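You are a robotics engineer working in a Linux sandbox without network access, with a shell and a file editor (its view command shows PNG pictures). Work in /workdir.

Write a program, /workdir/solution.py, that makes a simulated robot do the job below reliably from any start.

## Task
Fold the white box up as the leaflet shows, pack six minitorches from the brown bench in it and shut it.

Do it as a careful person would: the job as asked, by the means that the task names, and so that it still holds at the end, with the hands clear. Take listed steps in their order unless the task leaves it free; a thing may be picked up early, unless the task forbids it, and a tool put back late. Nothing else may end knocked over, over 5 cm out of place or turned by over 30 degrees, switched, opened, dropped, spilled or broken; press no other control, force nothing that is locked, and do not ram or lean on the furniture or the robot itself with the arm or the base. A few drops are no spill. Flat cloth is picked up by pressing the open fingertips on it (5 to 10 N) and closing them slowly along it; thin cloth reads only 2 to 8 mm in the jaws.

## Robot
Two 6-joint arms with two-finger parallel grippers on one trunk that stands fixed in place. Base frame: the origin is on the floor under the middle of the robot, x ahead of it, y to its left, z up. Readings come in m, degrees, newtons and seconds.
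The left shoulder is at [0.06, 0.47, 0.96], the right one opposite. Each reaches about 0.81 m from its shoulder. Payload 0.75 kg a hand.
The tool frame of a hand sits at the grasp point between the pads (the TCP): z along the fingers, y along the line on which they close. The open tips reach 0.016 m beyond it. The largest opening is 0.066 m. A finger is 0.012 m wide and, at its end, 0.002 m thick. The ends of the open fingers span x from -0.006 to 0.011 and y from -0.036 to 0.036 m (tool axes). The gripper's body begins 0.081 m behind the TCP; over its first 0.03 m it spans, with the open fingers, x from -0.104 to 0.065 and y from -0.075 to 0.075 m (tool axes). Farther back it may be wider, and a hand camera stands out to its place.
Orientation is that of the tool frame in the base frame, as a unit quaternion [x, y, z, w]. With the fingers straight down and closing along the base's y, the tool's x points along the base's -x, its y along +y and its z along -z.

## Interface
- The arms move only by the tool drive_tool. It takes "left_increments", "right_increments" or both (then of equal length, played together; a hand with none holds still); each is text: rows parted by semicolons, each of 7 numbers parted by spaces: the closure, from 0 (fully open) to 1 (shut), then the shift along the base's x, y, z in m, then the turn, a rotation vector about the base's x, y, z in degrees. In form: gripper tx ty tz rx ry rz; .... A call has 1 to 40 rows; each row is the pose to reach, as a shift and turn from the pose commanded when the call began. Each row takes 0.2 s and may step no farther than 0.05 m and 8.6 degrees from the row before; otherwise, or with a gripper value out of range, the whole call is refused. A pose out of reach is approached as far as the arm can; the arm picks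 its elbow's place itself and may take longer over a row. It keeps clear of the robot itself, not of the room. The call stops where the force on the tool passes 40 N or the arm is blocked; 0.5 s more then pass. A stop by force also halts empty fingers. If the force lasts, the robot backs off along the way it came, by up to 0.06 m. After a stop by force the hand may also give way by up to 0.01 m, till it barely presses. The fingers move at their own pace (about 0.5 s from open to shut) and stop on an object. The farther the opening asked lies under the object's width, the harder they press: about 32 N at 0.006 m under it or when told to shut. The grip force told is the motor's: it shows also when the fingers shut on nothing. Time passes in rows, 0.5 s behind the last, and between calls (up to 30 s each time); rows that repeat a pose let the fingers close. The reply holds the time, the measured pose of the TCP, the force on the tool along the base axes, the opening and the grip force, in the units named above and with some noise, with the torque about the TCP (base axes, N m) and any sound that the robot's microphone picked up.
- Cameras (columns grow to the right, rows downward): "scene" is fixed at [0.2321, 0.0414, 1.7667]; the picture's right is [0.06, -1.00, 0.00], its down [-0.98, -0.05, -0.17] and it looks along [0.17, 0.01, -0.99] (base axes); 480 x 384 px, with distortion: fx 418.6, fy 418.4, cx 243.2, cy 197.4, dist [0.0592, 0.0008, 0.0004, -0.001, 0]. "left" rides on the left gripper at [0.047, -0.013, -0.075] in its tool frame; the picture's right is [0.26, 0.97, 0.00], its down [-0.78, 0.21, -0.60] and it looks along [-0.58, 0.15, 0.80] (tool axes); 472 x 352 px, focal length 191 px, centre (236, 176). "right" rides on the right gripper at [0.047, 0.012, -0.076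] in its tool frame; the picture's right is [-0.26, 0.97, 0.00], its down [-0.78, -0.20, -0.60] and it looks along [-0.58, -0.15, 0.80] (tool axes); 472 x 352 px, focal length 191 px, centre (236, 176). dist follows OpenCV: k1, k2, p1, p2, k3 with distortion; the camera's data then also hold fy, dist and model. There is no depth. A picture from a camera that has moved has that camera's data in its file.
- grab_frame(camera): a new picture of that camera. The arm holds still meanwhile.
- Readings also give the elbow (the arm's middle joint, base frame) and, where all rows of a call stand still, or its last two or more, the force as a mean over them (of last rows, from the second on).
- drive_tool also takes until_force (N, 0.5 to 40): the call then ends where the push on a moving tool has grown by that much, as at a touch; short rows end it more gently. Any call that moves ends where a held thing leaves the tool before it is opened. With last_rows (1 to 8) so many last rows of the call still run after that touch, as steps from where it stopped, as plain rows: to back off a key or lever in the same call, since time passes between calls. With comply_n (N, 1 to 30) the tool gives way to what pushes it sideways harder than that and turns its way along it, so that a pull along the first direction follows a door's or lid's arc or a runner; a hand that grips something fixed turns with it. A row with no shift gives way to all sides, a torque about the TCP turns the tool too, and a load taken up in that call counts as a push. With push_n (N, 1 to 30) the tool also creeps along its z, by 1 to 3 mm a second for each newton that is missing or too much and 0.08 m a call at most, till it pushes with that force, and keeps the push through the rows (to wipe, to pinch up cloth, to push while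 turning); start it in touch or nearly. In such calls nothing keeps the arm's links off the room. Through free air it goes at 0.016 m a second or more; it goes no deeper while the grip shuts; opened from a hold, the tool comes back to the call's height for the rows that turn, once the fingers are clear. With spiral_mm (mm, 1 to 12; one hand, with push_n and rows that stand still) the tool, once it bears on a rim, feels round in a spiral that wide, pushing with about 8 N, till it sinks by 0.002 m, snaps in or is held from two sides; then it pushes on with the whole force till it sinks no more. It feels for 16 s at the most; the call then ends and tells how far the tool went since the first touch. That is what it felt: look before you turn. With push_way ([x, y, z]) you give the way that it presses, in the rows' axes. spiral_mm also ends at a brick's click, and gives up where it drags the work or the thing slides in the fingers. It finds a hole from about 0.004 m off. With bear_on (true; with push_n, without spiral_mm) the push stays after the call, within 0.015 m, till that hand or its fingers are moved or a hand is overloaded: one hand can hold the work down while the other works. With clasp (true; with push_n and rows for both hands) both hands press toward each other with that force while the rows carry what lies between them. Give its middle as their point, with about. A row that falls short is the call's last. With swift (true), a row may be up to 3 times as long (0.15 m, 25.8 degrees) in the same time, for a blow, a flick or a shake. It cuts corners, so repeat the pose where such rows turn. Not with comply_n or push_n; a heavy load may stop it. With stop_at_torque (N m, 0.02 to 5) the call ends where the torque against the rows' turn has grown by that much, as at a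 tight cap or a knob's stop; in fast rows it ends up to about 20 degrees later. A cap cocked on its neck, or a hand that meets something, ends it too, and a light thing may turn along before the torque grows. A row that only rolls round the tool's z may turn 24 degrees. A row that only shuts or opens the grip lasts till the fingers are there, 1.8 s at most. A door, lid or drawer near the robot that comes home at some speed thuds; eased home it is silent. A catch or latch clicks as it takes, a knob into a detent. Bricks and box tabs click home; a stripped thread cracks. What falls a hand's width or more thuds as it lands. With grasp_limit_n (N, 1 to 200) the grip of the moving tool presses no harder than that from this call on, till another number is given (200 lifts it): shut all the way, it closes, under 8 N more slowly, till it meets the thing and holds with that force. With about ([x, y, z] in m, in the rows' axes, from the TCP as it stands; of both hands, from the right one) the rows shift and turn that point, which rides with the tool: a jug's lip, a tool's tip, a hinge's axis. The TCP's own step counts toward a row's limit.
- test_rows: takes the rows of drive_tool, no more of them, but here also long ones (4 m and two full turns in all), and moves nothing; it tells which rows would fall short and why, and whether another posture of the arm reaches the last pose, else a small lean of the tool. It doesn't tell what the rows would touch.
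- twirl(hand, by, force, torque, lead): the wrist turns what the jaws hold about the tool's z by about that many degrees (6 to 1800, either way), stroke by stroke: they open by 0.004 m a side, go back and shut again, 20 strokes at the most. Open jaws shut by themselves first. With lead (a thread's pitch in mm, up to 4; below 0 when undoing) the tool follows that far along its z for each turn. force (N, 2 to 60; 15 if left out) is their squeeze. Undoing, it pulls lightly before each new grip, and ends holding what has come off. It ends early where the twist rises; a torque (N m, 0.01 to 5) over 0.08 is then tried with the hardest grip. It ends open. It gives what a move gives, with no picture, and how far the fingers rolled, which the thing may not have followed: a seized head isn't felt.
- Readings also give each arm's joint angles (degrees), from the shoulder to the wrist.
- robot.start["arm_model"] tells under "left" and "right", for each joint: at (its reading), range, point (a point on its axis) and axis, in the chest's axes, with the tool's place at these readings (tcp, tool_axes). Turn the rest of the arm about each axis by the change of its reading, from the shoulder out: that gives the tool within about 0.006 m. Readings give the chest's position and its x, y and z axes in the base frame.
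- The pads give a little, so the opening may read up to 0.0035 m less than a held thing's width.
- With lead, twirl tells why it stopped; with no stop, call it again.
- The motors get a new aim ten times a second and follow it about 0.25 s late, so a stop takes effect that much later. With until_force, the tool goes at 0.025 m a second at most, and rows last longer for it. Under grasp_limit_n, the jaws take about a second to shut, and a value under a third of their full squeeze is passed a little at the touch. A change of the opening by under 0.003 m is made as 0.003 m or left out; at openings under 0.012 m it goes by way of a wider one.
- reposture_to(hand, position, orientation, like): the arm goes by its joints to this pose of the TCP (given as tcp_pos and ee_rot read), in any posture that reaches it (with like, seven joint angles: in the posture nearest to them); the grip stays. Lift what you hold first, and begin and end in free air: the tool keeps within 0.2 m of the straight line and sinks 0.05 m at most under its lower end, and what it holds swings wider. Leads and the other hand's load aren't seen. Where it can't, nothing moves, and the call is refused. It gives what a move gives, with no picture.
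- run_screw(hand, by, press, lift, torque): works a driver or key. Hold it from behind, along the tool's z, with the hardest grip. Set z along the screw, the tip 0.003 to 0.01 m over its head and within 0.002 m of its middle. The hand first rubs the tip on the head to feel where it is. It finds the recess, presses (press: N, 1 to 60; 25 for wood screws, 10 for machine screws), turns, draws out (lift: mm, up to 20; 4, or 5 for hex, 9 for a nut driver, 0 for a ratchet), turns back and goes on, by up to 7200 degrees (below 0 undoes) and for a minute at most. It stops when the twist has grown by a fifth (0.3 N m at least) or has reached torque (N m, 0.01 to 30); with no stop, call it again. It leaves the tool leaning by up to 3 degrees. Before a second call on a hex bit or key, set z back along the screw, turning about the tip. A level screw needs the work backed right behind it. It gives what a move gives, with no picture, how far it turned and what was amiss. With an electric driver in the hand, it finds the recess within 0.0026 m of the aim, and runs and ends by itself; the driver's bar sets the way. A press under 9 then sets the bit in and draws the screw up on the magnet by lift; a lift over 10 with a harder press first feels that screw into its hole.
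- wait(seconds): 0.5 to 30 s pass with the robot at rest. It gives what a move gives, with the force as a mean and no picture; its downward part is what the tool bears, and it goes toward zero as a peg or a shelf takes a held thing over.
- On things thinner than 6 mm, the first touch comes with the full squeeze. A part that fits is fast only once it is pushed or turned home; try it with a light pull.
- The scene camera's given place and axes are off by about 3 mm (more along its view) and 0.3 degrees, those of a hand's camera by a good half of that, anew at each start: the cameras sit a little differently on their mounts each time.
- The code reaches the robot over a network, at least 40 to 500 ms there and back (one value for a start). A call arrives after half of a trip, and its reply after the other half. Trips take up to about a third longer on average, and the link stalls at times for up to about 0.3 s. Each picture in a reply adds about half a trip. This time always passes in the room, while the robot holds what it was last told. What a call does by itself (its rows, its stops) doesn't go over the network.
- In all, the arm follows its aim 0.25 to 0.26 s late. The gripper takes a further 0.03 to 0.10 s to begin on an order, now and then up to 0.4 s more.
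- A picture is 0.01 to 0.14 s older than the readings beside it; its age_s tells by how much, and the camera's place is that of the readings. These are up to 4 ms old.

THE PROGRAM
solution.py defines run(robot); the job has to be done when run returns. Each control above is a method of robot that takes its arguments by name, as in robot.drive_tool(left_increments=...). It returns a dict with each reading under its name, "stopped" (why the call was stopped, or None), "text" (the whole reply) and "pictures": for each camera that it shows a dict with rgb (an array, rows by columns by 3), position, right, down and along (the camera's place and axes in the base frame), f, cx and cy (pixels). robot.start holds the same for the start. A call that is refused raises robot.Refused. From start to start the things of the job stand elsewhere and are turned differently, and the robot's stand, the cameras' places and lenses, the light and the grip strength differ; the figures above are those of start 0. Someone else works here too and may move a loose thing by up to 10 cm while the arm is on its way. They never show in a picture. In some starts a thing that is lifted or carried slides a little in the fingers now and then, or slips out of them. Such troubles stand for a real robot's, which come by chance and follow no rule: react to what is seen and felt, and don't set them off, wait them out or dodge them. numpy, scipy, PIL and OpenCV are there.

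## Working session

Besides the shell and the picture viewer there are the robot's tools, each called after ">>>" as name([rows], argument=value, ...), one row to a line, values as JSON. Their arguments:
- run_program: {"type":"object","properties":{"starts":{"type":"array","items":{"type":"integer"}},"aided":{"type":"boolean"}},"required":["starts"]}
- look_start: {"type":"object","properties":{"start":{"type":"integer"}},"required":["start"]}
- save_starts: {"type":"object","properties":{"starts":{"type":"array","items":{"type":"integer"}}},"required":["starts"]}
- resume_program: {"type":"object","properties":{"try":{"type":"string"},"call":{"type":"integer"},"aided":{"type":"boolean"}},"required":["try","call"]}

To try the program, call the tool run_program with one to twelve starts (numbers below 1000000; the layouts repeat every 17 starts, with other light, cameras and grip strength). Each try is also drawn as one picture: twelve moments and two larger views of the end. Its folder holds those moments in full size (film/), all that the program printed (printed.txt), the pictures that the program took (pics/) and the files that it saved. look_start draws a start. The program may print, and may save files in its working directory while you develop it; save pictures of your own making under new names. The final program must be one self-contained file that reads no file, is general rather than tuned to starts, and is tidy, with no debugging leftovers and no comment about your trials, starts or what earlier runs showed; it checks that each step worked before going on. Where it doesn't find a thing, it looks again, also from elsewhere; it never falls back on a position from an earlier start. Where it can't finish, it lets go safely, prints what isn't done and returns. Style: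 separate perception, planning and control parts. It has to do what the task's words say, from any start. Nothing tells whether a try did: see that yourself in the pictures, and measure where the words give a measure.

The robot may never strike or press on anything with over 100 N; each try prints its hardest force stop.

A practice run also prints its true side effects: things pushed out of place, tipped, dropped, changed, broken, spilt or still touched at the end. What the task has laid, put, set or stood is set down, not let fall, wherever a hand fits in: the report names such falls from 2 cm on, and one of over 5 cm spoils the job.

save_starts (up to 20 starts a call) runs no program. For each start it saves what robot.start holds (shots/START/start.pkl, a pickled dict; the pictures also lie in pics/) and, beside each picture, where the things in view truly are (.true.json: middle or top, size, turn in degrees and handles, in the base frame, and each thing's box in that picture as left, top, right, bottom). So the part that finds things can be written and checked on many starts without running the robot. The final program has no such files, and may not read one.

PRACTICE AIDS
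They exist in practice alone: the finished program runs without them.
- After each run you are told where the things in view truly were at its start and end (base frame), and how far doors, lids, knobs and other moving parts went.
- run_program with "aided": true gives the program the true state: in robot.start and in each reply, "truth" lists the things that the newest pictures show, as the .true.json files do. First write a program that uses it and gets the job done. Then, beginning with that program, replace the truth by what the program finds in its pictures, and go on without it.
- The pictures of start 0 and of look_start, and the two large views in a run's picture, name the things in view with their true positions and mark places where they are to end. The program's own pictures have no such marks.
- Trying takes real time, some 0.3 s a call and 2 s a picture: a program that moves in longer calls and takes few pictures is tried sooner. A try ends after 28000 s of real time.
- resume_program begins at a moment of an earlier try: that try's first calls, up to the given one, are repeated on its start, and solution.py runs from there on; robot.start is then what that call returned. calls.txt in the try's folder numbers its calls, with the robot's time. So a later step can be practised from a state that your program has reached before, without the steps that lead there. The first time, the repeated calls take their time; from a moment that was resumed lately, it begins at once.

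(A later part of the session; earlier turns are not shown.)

```bash
cd /workdir && sed -n 1,420p src/e_job.py
```

```text
# ======================================================================================
# The job
# ======================================================================================

TORCHES = 6
TRIES = 6
SIDES = ("near side", "far side")
FLIPS = (1, -1)

# Where the box is taken so that the arms reach their work: for the ears, and for all that follows.
EAR_PLACE, ROLL_PLACE = lying(0.385, 0.23, 0), lying(0.335, 0.12, 0)
PARK = {side: gaze([0.26, 0.52 * sign, 1.05], 0) for side, sign in zip(HANDS, (1, -1))}

# A lookout is a camera and the station of its hand.
SCENE = ("scene", None)
OVER_BOX = ("left", gaze([0.29, 0.125, 1.05], 0))
BEFORE_BOX = ("right", gaze([0.32, -0.08, 1.03], 90, 6))
BOX_LOOKOUTS = [("left", gaze([0.29, 0.2, 1.03], 0)), SCENE, ("left", gaze([0.38, 0.33, 1.12], -90, 6)), BEFORE_BOX]
TORCH_LOOKOUTS = [SCENE, ("right", gaze([0.4, -0.25, 1.09], 90, 6)), ("right", gaze([0.32, -0.13, 1.1], 0, 6)),
                  ("left", gaze([0.3, 0.16, 1.08], -45, 6))]


def combinations(*choices):
    return list(itertools.product(*choices))


class Skills:
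    """What all parts of the job share: looking for the box, getting about, letting go and trying again."""

    def __init__(self, rig):
        self.rig, self.belief = rig, rig.belief
        self.poor_views = []

    def box(self):
        return self.belief.box()

    def obstacles(self, side):
        """Points on the box and on the other arm."""
        other = other_hand(side)
        arm = self.rig.arms[other]
        bodies = arm_bodies(arm.chain, arm.q, self.rig.tool(other), arm.gap)[:-1]
        return np.concatenate([rim_points(self.belief.frames()), body_points(bodies)])

    def best_flip(self, side, way):
        """Which way round a hand has more room for the stations that way(flip) gives."""
        return max(FLIPS, key=lambda flip: room_along(self.belief.chains[side], way(flip)))

    def fly(self, side, end):
        """Go through free air to a station, unless the hand is there."""
        arm = self.rig.arms[side]
        if np.abs(self.rig.solve(side, end.T) - arm.goal).max() > 0.02 or end.gap not in (None, arm.asked_gap):
            self.rig.go(side, *airway(self.belief, side, arm.goal, arm.gap, end, self.obstacles(side)))

    def view_from(self, camera, lookout):
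        """A picture from a lookout, with what other hands there are out of the way."""
        for side in HANDS:
            if side != camera:
                self.fly(side, PARK[side])
        if lookout:
            self.fly(camera, lookout)
        return self.rig.picture(camera)

    def begin(self):
        """Learn how the hands' cameras sit, clear the view and find the box, however it lies."""
        rig = self.rig
        for side in HANDS:
            self.belief.mounts[side] = find_mount(View(side, rig.robot.start["pictures"][side]))
            with contextlib.suppress(rig.robot.Refused):
                rig.anchor(side, PARK[side].T)
        self.belief.place_box(EAR_PLACE)
        if not any(self.belief.search(self.view_from(*lookout), 180) for lookout in (SCENE, *BOX_LOOKOUTS)):
            raise Trouble("the box is not to be seen")
        self.belief.follow(self.view_from(*BEFORE_BOX))
        self.survey()

    def survey(self):
        """Find the box, from one lookout after another."""
        for lookout in BOX_LOOKOUTS * 2:
            view = self.view_from(*lookout)
            if self.belief.follow(view) or self.belief.search(view, 60):
                return
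        raise Trouble("the box is not to be seen")

    def sight(self, side):
        """Make sure with a hand's camera of where the box is; where that fails even after a survey, the survey counts."""
        rig, q = self.rig, self.rig.arms[side].q
        if any(self.belief.follow(rig.picture(side)) for _ in range(2)):
            return
        if not any(np.abs(q - poor).max() < 0.15 for poor in self.poor_views):
            self.poor_views.append(q)
            raise Trouble("the box is not seen where it was")

    def approach(self, side, way):
        """Fly to the first of the stations that way() gives and look; gives the stations as they then are."""
        for _ in range(3):
            first = way()[0]
            self.fly(side, first)
            self.sight(side)
            stations = way()
            if np.linalg.norm((stations[0].T - first.T)[:3, 3]) < 0.012:
                break
        return stations

    def check_grip(self, side, what, least=1.0, most=7.0):
        if not least < self.rig.arms[side].gap / MM < most:
            raise Trouble("the %s hand does not hold the %s" % (side, what))

    def grasp(self, side, stations, what, least=1.0, most=7.0, limit=200):
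        """Go to a grip and make sure of it; fingers that have stopped short on slanting card are shut anew."""
        rig = self.rig
        rig.go(side, *stations, grasp_limit_n=limit)
        for _ in range(2):
            if rig.squeeze(side) < 10:
                self.tell("slack")  #dev
                rig.go(side, drawn_back(stations[-1], 0, rig.arms[side].gap / MM + 5), stations[-1])
        self.tell("took " + what)  #dev
        self.check_grip(side, what, least, most)

    def feel_front_wall(self):
        """Where the front wall keeps the right hand off its aim, the box is taken to be as much farther on."""
        along = self.box()[:3, 1]
        self.belief.shift_box(along * np.clip(self.rig.error("right") @ along, -4 * MM, 4 * MM))

    def release(self, side, gap=30, away=80):
        """Ease off, open and draw the hand back along its fingers."""
        here = Station(self.rig.aimed(side))
        self.rig.go(side, here, drawn_back(here, 0, gap), drawn_back(here, away))
        self.belief.loosen_box(3 * MM)

    def back_off(self):
        """Let go of everything, whatever the hands were at, and draw them back as far as they can go."""
        for side in HANDS[::-1]:
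            if self.rig.tool(side)[2, 3] < BENCH + 0.25:
                for away in (70, 30, 0):
                    with contextlib.suppress(*self.rig.troubles):
                        self.release(side, min(self.rig.arms[side].gap / MM + 18, 66), away)
                        break
        self.belief.loosen_box(0.01)

    def carry_out(self, what, act, is_done):
        """Do a step and check it; after a mishap, let go, look and try again."""
        for _ in range(TRIES):
            try:
                act()
                self.survey()
                if is_done():
                    return
                print("Not yet done: %s." % what)
            except self.rig.troubles as trouble:
                print("A mishap (%s): %s." % (what, trouble))
                self.back_off()
                self.survey()
        raise Trouble("it did not work in %d tries" % TRIES)

    def take_side(self, names, places, goal):
        """Take a side wall with the left hand so that it can go on to the goal; gives that grip, by the box's pose."""
        name, along, flip = choose(self.belief, "left", combinations(names, places, FLIPS),
                                   lambda option: [wall_grip(box, *option) for box in (self.box(), goal)],
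                                   self.obstacles("left"), lambda option: 0.5 * wall_grip(goal, *option).T[1, 0])

        def grip(box, **how):
            return wall_grip(box, name, along, flip, **how)

        def way():
            box = self.box()
            out = box[:3, :3] @ PANELS[name].outward * np.clip((90 - self.belief.angle(name)) / 2, 0, 12)
            return [shifted(grip(box), out + 70 * UP, 30 + 2.2 * np.linalg.norm(out)), shifted(grip(box), out),
                    grip(box, gap=14), grip(box, gap=0, dwell=3)]

        self.grasp("left", self.approach("left", way), name)
        return grip

    def bring_box(self, goal):
        """Slide the box to where the work on it is within reach, unless it is there."""
        for _ in range(3):
            off = inverse(goal) @ self.box()
            if np.linalg.norm(off[:2, 3]) < 0.014 and abs(heading(off)) < np.radians(5):
                return
            grip = self.take_side([name for name in SIDES if self.belief.angle(name) > 50], (0, 35, -35), goal)
            self.rig.go("left", raised(grip(self.box()), 2), raised(grip(goal), 2, step=15), grip(goal, dwell=1))
            self.belief.place_box(goal, 8 * MM)
            self.release("left", 36)
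            self.survey()


class Folding(Skills):
    """The steps of the leaflet, up to the open box. Card springs back, so each crease is bent well past its angle."""

    # For an ear: where on the flat blank it is pinched (two numbers), how far it is bent, and where it then rests.
    EARS = {"front": (126, 114, 140, 78), "back": (130, 123, 165, 89)}
    # The front wall when its tabs are home, the creases that it then holds square, and the wall when it springs out.
    ROLLED = {"front": 89.7, "ridge": 89.7, "inner": 89.7}
    SQUARED = {name: 89.7 for name in (*SIDES, "near front ear", "far front ear")}
    CURLED = {"front": 50, "ridge": 54, "inner": 39}

    def __init__(self, rig):
        super().__init__(rig)
        self.is_curled, self.rolls = False, 0

    # ---- side walls

    def flat_sides(self):
        return [name for name in SIDES if self.belief.angle(name) < 56]

    def plan_lever(self, names):
        levers = [Lever(*option) for option in combinations(names, (-30, 0, 30, 55), (0, -12, 12, -24, 24), FLIPS)]
        return choose(self.belief, "left", levers, lambda lever: lever.extremes(self.box()), self.obstacles("left"),
                      lambda lever: abs(lever.tilt) / 30 + 10 * (lever.name == "far side"))

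    def pinch_edge(self, lever, rest, lean):
        """Catch the edge of a wall that rests at an angle; gives False where it slides up in the pinch by itself."""
        rig, span, flat = self.rig, lever.span(rest), rest < lever.FLAT
        box = self.box()
        rig.go("left", lever.at_edge(box, rest, 5, 14), lever.at_edge(box, rest, 5, 4, step=5))
        rig.settle("left")
        if flat:
            rig.go("left", lever.at_edge(box, rest, 5, 0, 3, step=3), lever.at_edge(box, rest, -3.5, 0, 3, step=3))
            self.belief.shift_box(-3.5 * MM * (box @ lever.local)[:3, 0])
        box = self.box()
        rig.go("left", lever.at(box, lean, span + 5 * (not flat), 20, step=3),
               lever.at(box, lean, span - 2, 20, gap=span - 11, dwell=3), grasp_limit_n=9)
        self.tell("pinched")  #dev
        return rest <= 22 or (rig.squeeze("left") >= 5 and rig.arms["left"].gap / MM >= span - 9)

    def stroke(self, lever, rest):
        """Pinch a wall's edge, lean with it and leave it; gives False, with the pinch kept, if no lean is needed."""
        rig, span, lean = self.rig, lever.span(rest), lever.level() if rest < lever.FLAT else 1
        if not self.pinch_edge(lever, rest, lean):
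            return False
        box, gap = self.box(), rig.arms["left"].gap / MM
        press, inset = 20 + np.clip(0.8 * (22 - rig.force("left")[2]), -3, 10), lever.INSET - (span - 2 - gap).clip(0, 5)
        leans = np.r_[lean, lean + 1.5, np.linspace(lean + 4, lever.STROKE, 9)]
        way = [lever.at(box, degrees, gap - 0.3 * k, press, inset=inset, gap=max(span - 14.3 - 3.3 * k, 5))
               for k, degrees in enumerate(leans)]
        way[-1].dwell = 20
        rig.go("left", *way, unbroken=True)
        self.tell("stroke")  #dev
        gap = max(rig.arms["left"].gap / MM + 4, 30)
        rig.go("left", lever.at(box, 24, gap, 8), lever.at(box, 24, gap, height=5), lever.at(box, 20, 66, height=8),
               lever.at(box, 0, 66, height=45))
        self.belief.loosen_box(4 * MM)
        return True

    def crease(self, name):
        """Fold a flat side wall up and past upright, so that it stays up; ends holding it."""
        rig, belief = self.rig, self.belief
        for _ in range(8):
            lever = self.plan_lever([name])
            self.approach("left", lambda: [raised(lever.at_edge(self.box(), 0, 5, 75), 0, 66)])
            rest = max(belief.angle(name), 0)
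            belief.suspect(*[{name: degrees} for degrees in (20, 0, 40, 62)])
            if self.stroke(lever, rest):
                continue
            box = self.box()
            rig.go("left", lever.at(box, 0, lever.span(rest) - 13, 12), lever.at(box, 0, 8, 9, inset=2),
                   lever.at(box, 0, 3, 5, inset=1.5, gap=0, dwell=3), grasp_limit_n=200)
            self.tell("closed")  #dev
            if 1.2 * MM < rig.arms["left"].gap < 7 * MM:
                rig.go("left", lever.at(box, 34, 3, 4, 0.5, 2, gap=0, dwell=20))
                self.tell("overbent")  #dev
                belief.expect({name: 67}, 4)
                return lever
            self.leave_side(lever)
        raise Trouble("the %s does not come up" % name)

    def leave_side(self, lever):
        box = self.box()
        opening = [lever.at(box, 0, gap, 0, height, inset)
                   for gap, height, inset in ((12, 3, 2), (34, 6, 2), (40, 25, 4), (40, 80, 4))]
        self.rig.go("left", lever.holding(box, 0.5), *opening)
        self.belief.loosen_box(3 * MM)

    def fold_sides(self):
        """The first wall is folded where the box lies; by it the box is taken to where the next one is within reach."""
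        def place(flat):
            return pose([0.02 * (flat == ["near side"]), 0, 0]) @ EAR_PLACE

        for _ in self.flat_sides():
            flat = self.flat_sides()
            if len(flat) == 1:
                self.bring_box(place(flat))
            lever = self.crease(self.plan_lever(flat).name)
            start, goal = self.box(), place(self.flat_sides())
            self.rig.go("left", lever.holding(start, 0.5), lever.holding(start, 3), lever.holding(goal, 3, step=15),
                        lever.holding(goal, 0.5, dwell=1))
            self.belief.place_box(goal, 5 * MM)
            self.leave_side(lever)
            self.survey()

    # ---- ears

    def hold_down(self, spot, R):
        """Stations that press shut fingers on the card."""
        drop = -((np.vstack([finger_corners(0, sign) for sign in (1, -1)]) - TIP) @ R.T)[:, 2].min() / MM
        descent = ((100, 66, 0, 30), (25, 0, 0, 15), (10, 0, 0, 8), (0, 0, 0, 5), (0, 0, 12, 5))
        return [station(self.box(), (*spot, TOP + drop + height), R, gap=gap, push=DOWN * press, step=step)
                for height, gap, press, step in descent]

    def ear_way(self, name, flip):
        """Three lists of stations: to take an ear by its top, to turn it in past square and to leave it."""
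        box, (sx, sy) = self.box(), np.sign(PANELS[name].outline[0])
        height, along, most, rest = self.EARS[name.split()[1]]
        now, out = int(max(self.belief.angle(name), 0)), sx * box[:3, 0]

        def at(degrees, **how):
            frame = unfold({PANELS[name].parent: 90, name: degrees}, box)[name]
            return pinching(frame, (sx * height, sy * along), (-sx, 0), flip, **how)

        take = [shifted(at(now), 12 * out + 70 * UP, 56), shifted(at(now), 12 * out), at(now, gap=14),
                at(now, gap=0, dwell=3)]
        bend = [*map(at, range(now + 20, most, 20)), at(most, dwell=12)]
        leave = [*map(at, range(most - 20, rest + 10, -20)), at(rest + 4), shifted(at(rest + 2), 2 * out, 26),
                 shifted(at(rest + 2), 6 * out + 60 * UP)]
        return take, bend, leave

    def fold_ear(self, name):
        """The right hand holds the box down by its inner wall, which still lies flat; the left one bends the ear."""
        rig, belief = self.rig, self.belief
        self.bring_box(EAR_PLACE)
        flip = self.best_flip("left", lambda flip: sum(self.ear_way(name, flip), []))
        swept = body_points([body for s in self.ear_way(name, flip)[1] for body in hand_bodies(s.T, 0)])
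        spot = (65 if name.startswith("near") else -60, -172)
        options = [hand_axes(0, *option) for option in combinations((-12, 0, 12), (28, 35), FLIPS)]
        R = choose(belief, "right", options, lambda R: self.hold_down(spot, R)[-1:], swept)
        self.fly("right", self.hold_down(spot, R)[0])
        belief.observe(rig.picture("right"))
        take = self.approach("left", lambda: self.ear_way(name, flip)[0])
        rig.go("right", *self.hold_down(spot, R))
        self.tell("held")  #dev
        self.grasp("left", take, name, limit=20)
        _, bend, leave = self.ear_way(name, flip)
        belief.suspect(*[{name: degrees} for degrees in (0, 30, 55, 80)])
        rig.go("left", *bend)
        self.tell("bent")  #dev
        self.check_grip("left", name)
        rig.go("left", *leave)
        belief.expect({name: self.EARS[name.split()[1]][-1]}, 4)
        self.release("right", None, 60)

    # ---- front wall

    def is_rolled(self):
        """Whether the front wall stays upright, with its tabs heard to click or else pressed home twice."""
        return self.belief.angle("front") > 80 and (self.rig.clicks > 0 or self.rolls > 1)

    def hold_for_front(self, place):
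        """The left hand takes the far wall of the box at a place; gives that grip, and the right hand's way of work."""
        self.bring_box(place)
        grip = self.take_side(["far side"], [35], ROLL_PLACE)
        rollers = [Roller(*option) for option in combinations((-10, 5, 20), (-8, -16, -24), FLIPS)]
        walls = rim_points(unfold({"near side": 90, "far side": 90, **self.ROLLED}, ROLL_PLACE))
        points = np.vstack([walls, body_points(hand_bodies(grip(ROLL_PLACE).T, 0))])
        return grip, choose(self.belief, "right", rollers, lambda roller: roller.extremes(self.box(), ROLL_PLACE),
                            points, lambda roller: abs(roller.tilt) / 60)

    def raise_front(self):
        """Tip the box to get a finger under the inner wall, take it along to its next place and crease the front."""
        rig, (grip, roller) = self.rig, self.hold_for_front(EAR_PLACE)
        start, goal = self.box(), ROLL_PLACE
        self.fly("right", roller.under(start, 0, 0, 22, (0, -25, 50)))
        rig.move(left=[grip(tipped(start, 22), step=12)], right=[roller.under(start, 0, 0, 22, (0, -25, -5))])
        self.tell("lifted")  #dev
        self.check_grip("left", "far side")
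        self.belief.suspect(*[{"front": front} for front in (40, 20, 0)])
        rig.go("right", roller.under(start, 0, 0, 22, (0, 0, -5), step=8),
               roller.under(start, 7, 6, 22, force=1, step=8))
        stages = ((start, 16, 10, 15), (start, 26, 13, 8), (start, 36, 15, 1), (goal, 36, 15, 1))
        rig.duet([grip(tipped(box, tip), step=12, push=-1.5 * box[:3, 1]) for box, _, _, tip in stages],
                 [roller.under(box, front, curl, tip, force=2, step=12) for box, front, curl, tip in stages])
        rig.go("left", grip(goal, push=[0, -2, 0]), grip(goal, push=[0, -2, -14]))
        self.belief.place_box(goal, 0.01)
        self.tell("raised")  #dev
        self.check_grip("left", "far side")
        rig.go("right", *[roller.over(goal, *at) for at in roller.SWEEP[:3]],
               roller.over(goal, *roller.SWEEP[2], dwell=8))
        self.tell("creased")  #dev
        rig.go("right", roller.over(goal, *roller.SWEEP[0]), roller.under(goal, 28, 10),
               roller.under(goal, 28, 10, shift=(0, -40, 25)))
        self.release("left")
        self.belief.follow(self.view_from(*BEFORE_BOX))

    def roll_front(self):
        """Swing the front wall up and the inner wall over the ears; one that is curled already is met higher up."""
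        if self.is_rolled():
            return
        rig, (grip, roller) = self.rig, self.hold_for_front(ROLL_PLACE)
        box, below = self.box(), min(self.belief.angle("front") - 10, 36)
        rig.go("left", grip(box, push=[0, -2, -14]))
        if self.is_curled:
            way = [roller.over(box, front, 80, 105 - front, 42, 2) for front in (40, 52, 65, 78, 91)]
            way.insert(0, drawn_back(way[0], 40, 42))
        else:
            way = [roller.under(box, below, 8, shift=(0, -40, 15)), roller.under(box, below, 8, step=12),
                   roller.under(box, 38, 15, force=2, step=12), *[roller.over(box, *at) for at in roller.SWEEP]]
        self.fly("right", way[0])
        self.is_curled = True
        self.belief.suspect(self.CURLED, {**self.CURLED, "inner": 8}, self.ROLLED)
        rig.go("right", *way[1:])
        self.tell("swept")  #dev
        self.lower_inner_wall(roller)
        self.pinch_inner_wall(roller)
        self.seat_tabs(roller)

    def lower_inner_wall(self, roller):
        """A bobbing finger lets the ears spring home under the ridge; then the fingers go down astride the wall."""
        rig, box = self.rig, self.box()
        bob = [roller.over(box, 91, curl, 12, 50, force, dwell=1) for curl, force in ((100, 4), (85, 2))]
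        for _ in range(4):
            rig.go("right", *bob * 8)
            self.tell("dithered")  #dev
            rig.go("right", roller.fork(box, 36, 46, -94, 8, 3), roller.fork(box, 24, 43, -93, 6, 4, dwell=3))
            self.tell("astride")  #dev
            if rig.error("right")[2] < 9 * MM:
                rig.go("right", roller.fork(box, 14, 42, -92, 4, 3), roller.fork(box, 6, 42, -91, 4, 2, dwell=2))
                return
        raise Trouble("the inner wall is jammed on an ear")

    def pinch_inner_wall(self, roller):
```

```bash
cd /workdir && sed -n 420,880p src/e_job.py
```

```text
    def pinch_inner_wall(self, roller):
        """A rocking pinch eases the tabs across the floor."""
        rig, box = self.rig, self.box()
        closing = [roller.fork(box, 6, gap, -88.5, 3, dwell=1) for gap in (32, 22, 14)]
        rig.go("right", *closing, roller.pinch(box, 6, 3, dwell=3), grasp_limit_n=200)
        self.tell("pinched")  #dev
        for _ in range(5):
            if rig.arms["right"].gap < 12.5 * MM:
                break
            rig.go("right", roller.pinch(box, 6, 14, dwell=2), roller.pinch(box, 6, 2, dwell=2))
            self.tell("rocked")  #dev
        self.check_grip("right", "rolled wall", 6, 15)

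    def seat_tabs(self, roller):
        """With the box set free, the pinch closes fully; sliding down, it drags the tabs into their slots."""
        rig, box = self.rig, self.box()
        self.release("left")
        rig.go("right", roller.pinch(box, 6, 0, 12, dwell=1), roller.pinch(box, 6, dwell=2))
        self.tell("home")  #dev
        rig.go("right", roller.pinch(box, 6, dwell=2), roller.pinch(box, 6, 0, 24, dwell=4), grasp_limit_n=12)
        self.tell("slid")  #dev
        rig.go("right", roller.pinch(box, 6, dwell=1), grasp_limit_n=200)
        self.feel_front_wall()
        self.release("right", 30, 70)
        self.tell("let go")  #dev
        self.press_ridge()
        self.tell("pressed")  #dev
        self.rolls += 1
        self.belief.expect(self.SQUARED, 5)
        self.belief.suspect(self.ROLLED, self.CURLED)

    def press_ridge(self):
        rig, box = self.rig, self.box()
        stroke = ((80, 0, SWING, 0), (62, 0, 8, 0), (53, 22, 4, 10), (53, 0, 4, 0), (80, 0, 30, 0))

        def way(option):
            R = hand_axes(0, *option)
            return [station(box, (0, -81, height), R, gap=0, push=DOWN * press, step=step, dwell=dwell)
                    for height, press, step, dwell in stroke]

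        stations = way(choose(self.belief, "right", combinations((8, 16, 24, 32), (0,), FLIPS), way,
                              self.obstacles("right"), lambda option: option[0] / 30))
        rig.go("right", *stations[:2])
        rig.settle("right")
        rig.go("right", *stations[2:])

    # ---- lid, wings and flap

    def take_front(self):
        """Take the rolled wall with the right hand; gives that grip, by the box's pose."""
        self.belief.expect({**self.ROLLED, **self.SQUARED}, 0.01)
        self.bring_box(ROLL_PLACE)
        option = choose(self.belief, "right", combinations((-10, -40), (-10, -20, -30), FLIPS),
                        lambda option: [front_grip(self.box(), *option)], self.obstacles("right"),
                        lambda option: -option[1] / 60 - option[0] / 100)

        def grip(box, **how):
            return front_grip(box, *option, **how)

        def way():
            box = self.box()
            return [drawn_back(grip(box), 75, 34), drawn_back(grip(box), 0, 34, 12), grip(box, gap=0, dwell=3)]

        self.grasp("right", self.approach("right", way), "front wall", 6, 12)
        return grip

    def raise_lid(self):
        """Tip the box to get a finger under the flap, and swing the back wall up by it."""
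        rig, front = self.rig, self.take_front()
        box = self.box()

        def way(option):
            at = functools.partial(under_flap, box, *option)
            return [at(0, along=348, height=130), at(0, along=348, height=12), at(0, height=12, step=10),
                    *map(at, (12, 25, 40, 55, 70, 85)), at(91, 10), at(91, 18, dwell=12),
                    at(85, 10), at(70, 8), at(52, 8)]

        stations = way(choose(self.belief, "left", combinations((0, -12, 12), FLIPS), way, self.obstacles("left"),
                              lambda option: abs(option[0]) / 30))
        self.fly("left", stations[0])
        self.belief.suspect({"back": 38, "lid": 7}, {"back": 0, "lid": 0}, {"back": 20, "lid": 4})
        rig.go("right", front(tipped(box, 14, "front"), push=2 * DOWN, step=10))
        self.tell("tipped")  #dev
        self.check_grip("right", "front wall", 6, 12)
        rig.go("left", *stations[1:3])
        rig.move(left=stations[3:4], right=[front(box, push=2 * DOWN, step=10), front(box, push=8 * DOWN)])
        rig.go("left", *stations[4:-3])
        self.tell("up")  #dev
        rig.go("left", *stations[-3:], drawn_back(stations[-1], 70))
        self.release("right")

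    def bend(self, name, grip, options, cost, most):
        """Turn the box so that a wing or the flap is within reach, take that by its edge and overbend it.

        An option is (the box's turn, the hand's tilt, its flip); grip(box, angles, tilt, flip) is the hand's hold.
        """
        rig, belief, front = self.rig, self.belief, self.take_front()
        rest = belief.angles()

        def place(option):
            return ROLL_PLACE @ pose(R=turn(UP, option[0]))

        def points(option):
            return rim_points(unfold(rest, place(option)), but=("flap",))

        def way(option):
            def at(degrees, **how):
                return grip(place(option), {**rest, name: degrees}, *option[1:], **how)

            now = rest[name]
            return [drawn_back(at(now), 55, 60), drawn_back(at(now), 20),
                    at(now, step=15), at(now, gap=14), at(now, gap=0, dwell=3),
                    *map(at, range(int(now) + 20, most, 20)), at(most, dwell=15),
                    *[at(share * most) for share in (0.85, 0.7, 0.55)]]

        option = choose(belief, "left", options, way, points, cost)
        goal, stations = place(option), way(option)
        rig.go("right", front(self.box()), front(goal, step=15), front(goal, push=8 * DOWN))
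        belief.place_box(goal, 4 * MM)
        self.fly("left", stations[0])
        rig.go("left", stations[1])
        rig.settle("left")
        self.grasp("left", stations[2:5], name)
        belief.suspect(*[{name: share * most} for share in (0.55, 0.36, 0.18, 0)])
        rig.go("left", *stations[5:-3])
        self.tell("bent")  #dev
        self.check_grip("left", name)
        rig.go("left", *stations[-3:])
        self.release("left", 24, 60)
        belief.expect({name: 0.55 * most}, 3)
        for other, sigma in (("back", 3), ("lid", 3), ("flap", 7)):
            belief.expect({other: belief.angle(other)}, sigma)
        rig.go("right", front(goal), front(ROLL_PLACE, step=15))
        belief.place_box(ROLL_PLACE, 4 * MM)
        self.release("right")

    def fold_wing(self, name):
        turns = (3, 7) if name == "far wing" else (-11, -14, -17, -20)
        self.bend(name, functools.partial(wing_grip, name), combinations(turns, (24, 29), FLIPS),
                  lambda option: abs(option[0]) / 10 + abs(option[1] - 29) / 10, 163)

    def fold_flap(self):
        self.bend("flap", flap_grip, combinations((0,), (0, 10, 20), FLIPS), lambda option: option[1] / 40, 125)


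class Packing(Skills):
    """Moves the torches: out of the way of the folding, and into the box."""

    def __init__(self, rig):
        super().__init__(rig)
        self.laid = []  # where torches have been laid, in the box's frame

    def is_inside(self, torch):
        return (np.abs(carry(inverse(self.box()), torch[:3, 3])[:2]) < [0.1, 0.083]).all()

    def is_as_laid(self, torch):
        return any(is_near(torch, self.box() @ spot, 0.011, 14) for spot in self.laid)

    def torches_in(self, view):
        """The torches on this bench that a picture shows, each with whether it shows whole."""
        found = find_torches(view, self.belief.camera(view))
        return [(T, whole) for T, whole in found if np.linalg.norm(T[:2, 3] - [0.4, 0]) < 0.5]

    def loose_torches(self, count):
        """The torches outside the box, from one lookout after another till so many show whole."""
        best = []
        for lookout in TORCH_LOOKOUTS:
            found = [(T, whole) for T, whole in self.torches_in(self.view_from(*lookout)) if not self.is_inside(T)]
            best = max(best, found, key=lambda found: sum(1 + whole for _, whole in found))
            if sum(whole for _, whole in best) >= count:
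                break
        return [T for T, _ in best]

    def packed_torches(self):
        view = self.view_from(*OVER_BOX)
        if not self.belief.follow(view):
            self.survey()
        return [pose([0, 0, CARD]) @ T for T, _ in self.torches_in(view) if self.is_inside(T)]

    def pick(self, side, torch, hold, lean):
        """Look at a torch from near by and grip it; gives where it lay, or None with the hand empty and clear."""
        rig = self.rig
        hover = torch_grip(torch, *hold, lean, HOVER, gap=66)
        self.fly(side, hover)
        near = [(T, whole) for T, whole in self.torches_in(rig.picture(side)) if is_near(T, torch, 0.025, 20)]
        if not near:
            print("! not seen")  #dev
            return None
        best, _ = max(near, key=lambda found: found[1])
        seen = lying(*best[:2, 3], heading(best), torch[2, 3])
        torch = min((seen, seen @ HALF_TURN), key=lambda T: angle_between(T, torch))
        at = functools.partial(torch_grip, torch, *hold, lean)
        rig.go(side, at(24, gap=44))
        rig.settle(side, within=1.5 * MM)
        rig.go(side, at(step=10), at(gap=0, dwell=1), grasp_limit_n=200)
        self.tell("gripped %s %s %s" % (hold, lean, _))  #dev
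        if 0.014 < rig.arms[side].gap < 0.034:
            return torch
        rig.go(side, at(gap=44), hover)
        return None

    def lay(self, side, target, hold, lean):
        """Set the held torch down, open a little and rise."""
        rig, gap = self.rig, self.rig.arms[side].gap / MM + 9
        at = functools.partial(torch_grip, target, *hold, lean)
        rig.settle(side, within=1.5 * MM)
        rig.go(side, at(8, step=15), at(-1, step=4, dwell=1), at(-1, gap=gap, dwell=2))
        self.tell("laid")  #dev
        rig.go(side, at(HOVER + 15, step=15))

    def transfer(self, side, torch, plan):
        """Take up a torch and lay it on its target; after a mishap on the way, it is put back."""
        rig, (hold, lean, target, last_lean), box = self.rig, plan, self.box()
        torch = self.pick(side, torch, hold, lean)
        if torch is None:
            return
        self.laid = [T for T in self.laid if not is_near(box @ T, torch, 0.02, 90)]
        over_wall = self.is_inside(target) != self.is_inside(torch)
        height = 64 if over_wall else 27
        try:
            rig.go(side, torch_grip(torch, *hold, lean, height, step=15),
                   torch_grip(target, *hold, last_lean, height, step=25), unbroken=True)
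            self.tell("carried")  #dev
            if rig.arms[side].gap < 0.012:
                print("A torch has slipped out of the %s hand." % side)
                rig.go(side, drawn_back(Station(rig.tool(side)), 60))
                return
            if over_wall:
                self.sight(side)
                target = self.box() @ inverse(box) @ target
            rig.go(side, torch_grip(target, *hold, last_lean, height))
        except rig.troubles:
            if rig.arms[side].gap > 0.012:
                rig.go(side, torch_grip(torch, *hold, lean, height, step=25))
                self.lay(side, torch, hold, lean)
            raise
        self.lay(side, target, hold, last_lean)
        if self.is_inside(target):
            self.laid.append(inverse(self.box()) @ target)

    def move(self, torch, targets, points):
        """Try to lay a torch on the best of some targets; gives False if neither hand has a way to."""
        for side in HANDS if any(map(self.is_inside, targets)) else HANDS[::-1]:
            plan = plan_transfer(self.belief, side, torch, targets, points)
            if plan:
                self.fly(other_hand(side), PARK[other_hand(side)])
                self.transfer(side, torch, plan)
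                return True
        return False

    def points_without(self, torch, torches):
        """Points on the box and on the other torches."""
        return np.vstack([rim_points(self.belief.frames()), torch_points([T for T in torches if T is not torch])])

    @staticmethod
    def in_the_way(torches):
        """The torches that lie where the box is folded."""
        corners = [carry(T, TORCH.corners).T for T in torches]
        return [T for T, (x, y, _) in zip(torches, corners) if ((x < 0.5) & (y > ROLL_PLACE[1, 3] - 0.126)).any()]

    def has_room(self):
        return not self.in_the_way(self.loose_torches(TORCHES))

    def make_room(self):
        """Lay the torches that are in the way on the nearest free spots."""
        for _ in range(TORCHES + TRIES):
            torches = self.loose_torches(TORCHES)
            if not self.in_the_way(torches):
                return
            torch = self.in_the_way(torches)[0]
            points = self.points_without(torch, torches)
            spots = free_spots(np.arange(0.31, 0.58, 0.02), np.arange(-0.06, -0.21, -0.02), points)
            spots.sort(key=lambda T: apart(T, torch))
            if not self.move(torch, spots[:24:2], points):
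                raise Trouble("a torch lies in the way and cannot be put aside")
        raise Trouble("a torch still lies in the way")

    def next_place(self, others):
        """The hindmost free place in the box, else the one farthest from the other torches there."""
        places = [self.box() @ place for place in PLACES]
        free = [place for place in places if is_free(place, torch_points(others), [0.038, 0.017])]
        return free[0] if free else max(places, key=lambda place: min(apart(T, place) for T in others))

    def pack_one(self, torch, packed, loose):
        """Take a torch into the box or, if no one hand reaches both, to between the hands; False if there is no way."""
        place = self.next_place([T for T in packed if T is not torch])
        points = self.points_without(torch, packed + loose)
        if self.move(torch, [place], points):
            return True
        spots = free_spots((0.37, 0.33, 0.41, 0.3), (-0.02, -0.05, 0.0, -0.08), points)
        relays = (T for T in spots
                  if not is_near(T, torch, 0.02, 20) and plan_transfer(self.belief, "left", T, [place], points))
        return self.move(torch, list(itertools.islice(relays, 8)), points)

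    def is_packed(self):
        return len(self.packed_torches()) >= TORCHES

    def pack(self):
        """Fill the places from the back; a torch that lies askew in the box, or has fallen into it, is laid again."""
        laid_again = 0
        for _ in range(4 * TORCHES):
            self.bring_box(ROLL_PLACE)
            packed = self.packed_torches()
            askew = [T for T in packed if not self.is_as_laid(T) and laid_again < TORCHES]
            loose = self.loose_torches(TORCHES - len(packed)) if len(packed) < TORCHES else []
            print("torches", [tuple(np.round([*carry(inverse(self.box()), T[:3, 3])[:2] * 1000, (np.degrees(heading(inverse(self.box()) @ T)) + 90) % 180 - 90]).astype(int).tolist()) for T in packed + loose])  #dev
            for torch in askew + sorted(loose, key=lambda T: apart(T, self.box() @ PLACES[0])):
                if self.pack_one(torch, packed, loose):
                    laid_again += self.is_inside(torch)
                    break
            else:
                if len(packed) >= TORCHES:
                    return
                raise Trouble("%d torches are packed, and no other is seen within reach" % len(packed))
        raise Trouble("the torches do not all stay in the box")


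class Shutting(Skills):
    """The last step of the leaflet."""

    SHUT = {"back": 88, "lid": 92}
    # How the lid may stand if it is not shut: sprung open, more or less, or caught just short of home.
    OPEN = [{"back": 50, "lid": 45}, {"back": 52, "lid": 58}, {"back": 45, "lid": 25}, {"back": 31, "lid": 2}]
    AJAR = {"back": 86, "lid": 82}

    def slope(self):
        """By how many degrees the lid stands above level."""
        return 180 - self.belief.angle("back") - self.belief.angle("lid")

    def is_shut(self):
        return abs(self.belief.angle("back") - 90) < 8 and self.slope() < 4.5

    def hook_way(self, flip):
        """Stations that hook the right hand over the rolled wall."""
        at = functools.partial(horn, self.box(), flip)
        return [at(-60, 30, 40), at(-15, 8, 40), at(8, 6, 40, step=8), at(8, 0, 20, push=4 * DOWN, step=4, dwell=2)]

    def push_way(self, flip):
        """Stations by which the left hand stands the back wall up and brings the lid half down."""
        box, back, lid = self.box(), self.belief.angle("back"), self.belief.angle("lid")
        behind = functools.partial(behind_lid, box, flip)
        if lid < 20:
            under = on_lid(box, flip, back, lid, 145, 24)
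            stages = ((68, 11, 120), (88, 15, 110), (90, 30, 80), (90, 45, 54))
            way = [shifted(under, [0, 55, 10]), under, *[on_lid(box, flip, *stage, step=12) for stage in stages],
                   behind(16, 44, 42, 66)]
        else:
            way = [behind(60, 34, 42, 0), behind(5, 36, 42, 0, step=8), behind(5, 40, 42, 64)]
        return [shifted(way[0], [0, 15, 40], 0), *way, behind(4, 40, 40, 64, step=4, push=2 * DOWN, dwell=2)]

    def lay_lid_over(self):
        """The right hand keeps the box in place while the left one takes the lid over; gives the right one's flip."""
        rig = self.rig
        left, right = self.best_flip("left", self.push_way), self.best_flip("right", self.hook_way)
        self.fly("left", self.push_way(left)[0])
        rig.go("right", *self.approach("right", lambda: self.hook_way(right)))
        self.tell("horn")  #dev
        self.feel_front_wall()
        hooked, stations = functools.partial(horn, self.box(), right), self.push_way(left)
        self.belief.suspect(*self.OPEN, self.AJAR, self.SHUT)
        rig.go("left", *stations[:-1])
        self.tell("up")  #dev
        rig.go("right", hooked(8, 0, 30), hooked(-45, 5, 30, step=12), hooked(-70, 50, 64))
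        rig.go("left", stations[-1])
        self.tell("behind")  #dev
        return right

    def tuck_flap(self, flip):
        """The right hand takes the lid's edge between two fingertips and bends the flap in behind the inner wall."""
        rig, box = self.rig, self.box()
        along, on_top = box[:3, 1], functools.partial(near_edge, box, flip)
        first = on_top(45, 30, 64, step=15)
        rig.go("right", shifted(first, [0, -45, 35]), first,
               *[on_top(lid, lean, 64, step=8) for lid, lean in ((55, 26), (65, 22), (73, 19))])
        self.tell("low")  #dev
        rig.go("right", round_edge(box, flip, 73, 69, 22, step=5),
               round_edge(box, flip, 74, 90, 22, step=4, push=1.5 * along))
        for beyond in (6, 12, 18):
            there = box @ pose([0, beyond * MM, 0])
            rig.go("right", round_edge(there, flip, 74, 112, 21, step=4, push=3 * along, dwell=2))
            self.tell("pushed")  #dev
            rig.go("right", round_edge(there, flip, 80, 112, 17, step=4, push=3 * along + DOWN, dwell=2))
            self.tell("in")  #dev
            if rig.error("right")[2] < 5.5 * MM:
                break
        else:
            raise Trouble("the flap does not go in")
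        rig.go("right", on_top(80, 20, 28, step=4, push=DOWN), on_top(81, 12, 52, step=4, push=DOWN, dwell=1))

    def press_lid(self, flip):
        """Press the lid down and leave it; the height at which the fingertip comes to rest tells whether it is home."""
        rig, on_top = self.rig, functools.partial(near_edge, self.box(), flip, 90)
        rig.go("right", on_top(12, 52, 14, step=3), on_top(12, 52, 14, push=5 * DOWN, dwell=4))
        self.tell("pressed")  #dev
        if rig.error("right")[2] < 2 * MM:
            self.belief.suspect(self.SHUT, *self.OPEN)
        else:
            self.belief.suspect(self.AJAR, *self.OPEN[::-1])
        if rig.tool("left")[2, 3] < BENCH + 0.15:
            here = Station(rig.aimed("left"))
            rig.go("left", shifted(here, [0, 26, 30]), shifted(here, [0, 106, 90]))
        rig.go("right", on_top(12, 52, 14), on_top(12, 52, 14, 40, step=3), shifted(on_top(30, 66), [0, -70, 60]))
        self.belief.loosen_box(4 * MM)

    def shut(self):
        """Take the lid over, tuck its flap in and press it home; one that is all but shut is only pressed."""
        if self.slope() > 15:
            if self.belief.angle("lid") < 20:
                self.bring_box(ROLL_PLACE)
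            flip = self.lay_lid_over()
            self.tuck_flap(flip)
        else:
            flip = self.best_flip("right", lambda flip: [near_edge(self.box(), flip, 90, 12, 52)])
            self.fly("right", near_edge(self.box(), flip, 75, 12, 52, 14, 20))
        self.press_lid(flip)
        for lookout in (OVER_BOX, BEFORE_BOX):
            self.belief.follow(self.view_from(*lookout))


def steps_of(rig):
    """The steps of the job in their order: what it is, how it is done, and how it shows to be done."""
    folding, packing, shutting = Folding(rig), Packing(rig), Shutting(rig)

    def folded(name, least):
        return lambda: rig.belief.angle(name) > least

    def fold_in(names, act, least):
        return [("fold in the " + name, functools.partial(act, name), folded(name, least)) for name in names]

    make_room = ("make room for the box", packing.make_room, packing.has_room)
    return [make_room,
            ("fold up the side walls", folding.fold_sides, lambda: not folding.flat_sides()),
            *fold_in(("far back ear", "far front ear", "near back ear", "near front ear"), folding.fold_ear, 60),
            make_room,
            ("fold up the front wall", folding.raise_front, folded("front", 27)),
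            ("roll the inner wall in", folding.roll_front, folding.is_rolled),
            ("raise the back wall and the lid", folding.raise_lid, folded("back", 27)),
            *fold_in(("far wing", "near wing"), folding.fold_wing, 78),
            ("fold in the flap", folding.fold_flap, folded("flap", 55)),
            ("pack six torches", packing.pack, packing.is_packed),
            ("shut the box", shutting.shut, shutting.is_shut)]


def run(robot):
    rig = Rig(robot)
    skills, steps = Skills(rig), steps_of(rig)
    try:
        skills.begin()
        while steps:
            skills.carry_out(*steps[0])
            del steps[0]
        print("The box is folded, packed and shut.")
    except rig.troubles as trouble:
        print("Giving up: %s. Not done: %s." % (trouble, "; ".join(what for what, _, _ in steps)))
        skills.back_off()
    for side in HANDS:
        try:
            skills.fly(side, PARK[side])
        except rig.troubles as trouble:
            print("The %s hand is not parked: %s." % (side, trouble))
```

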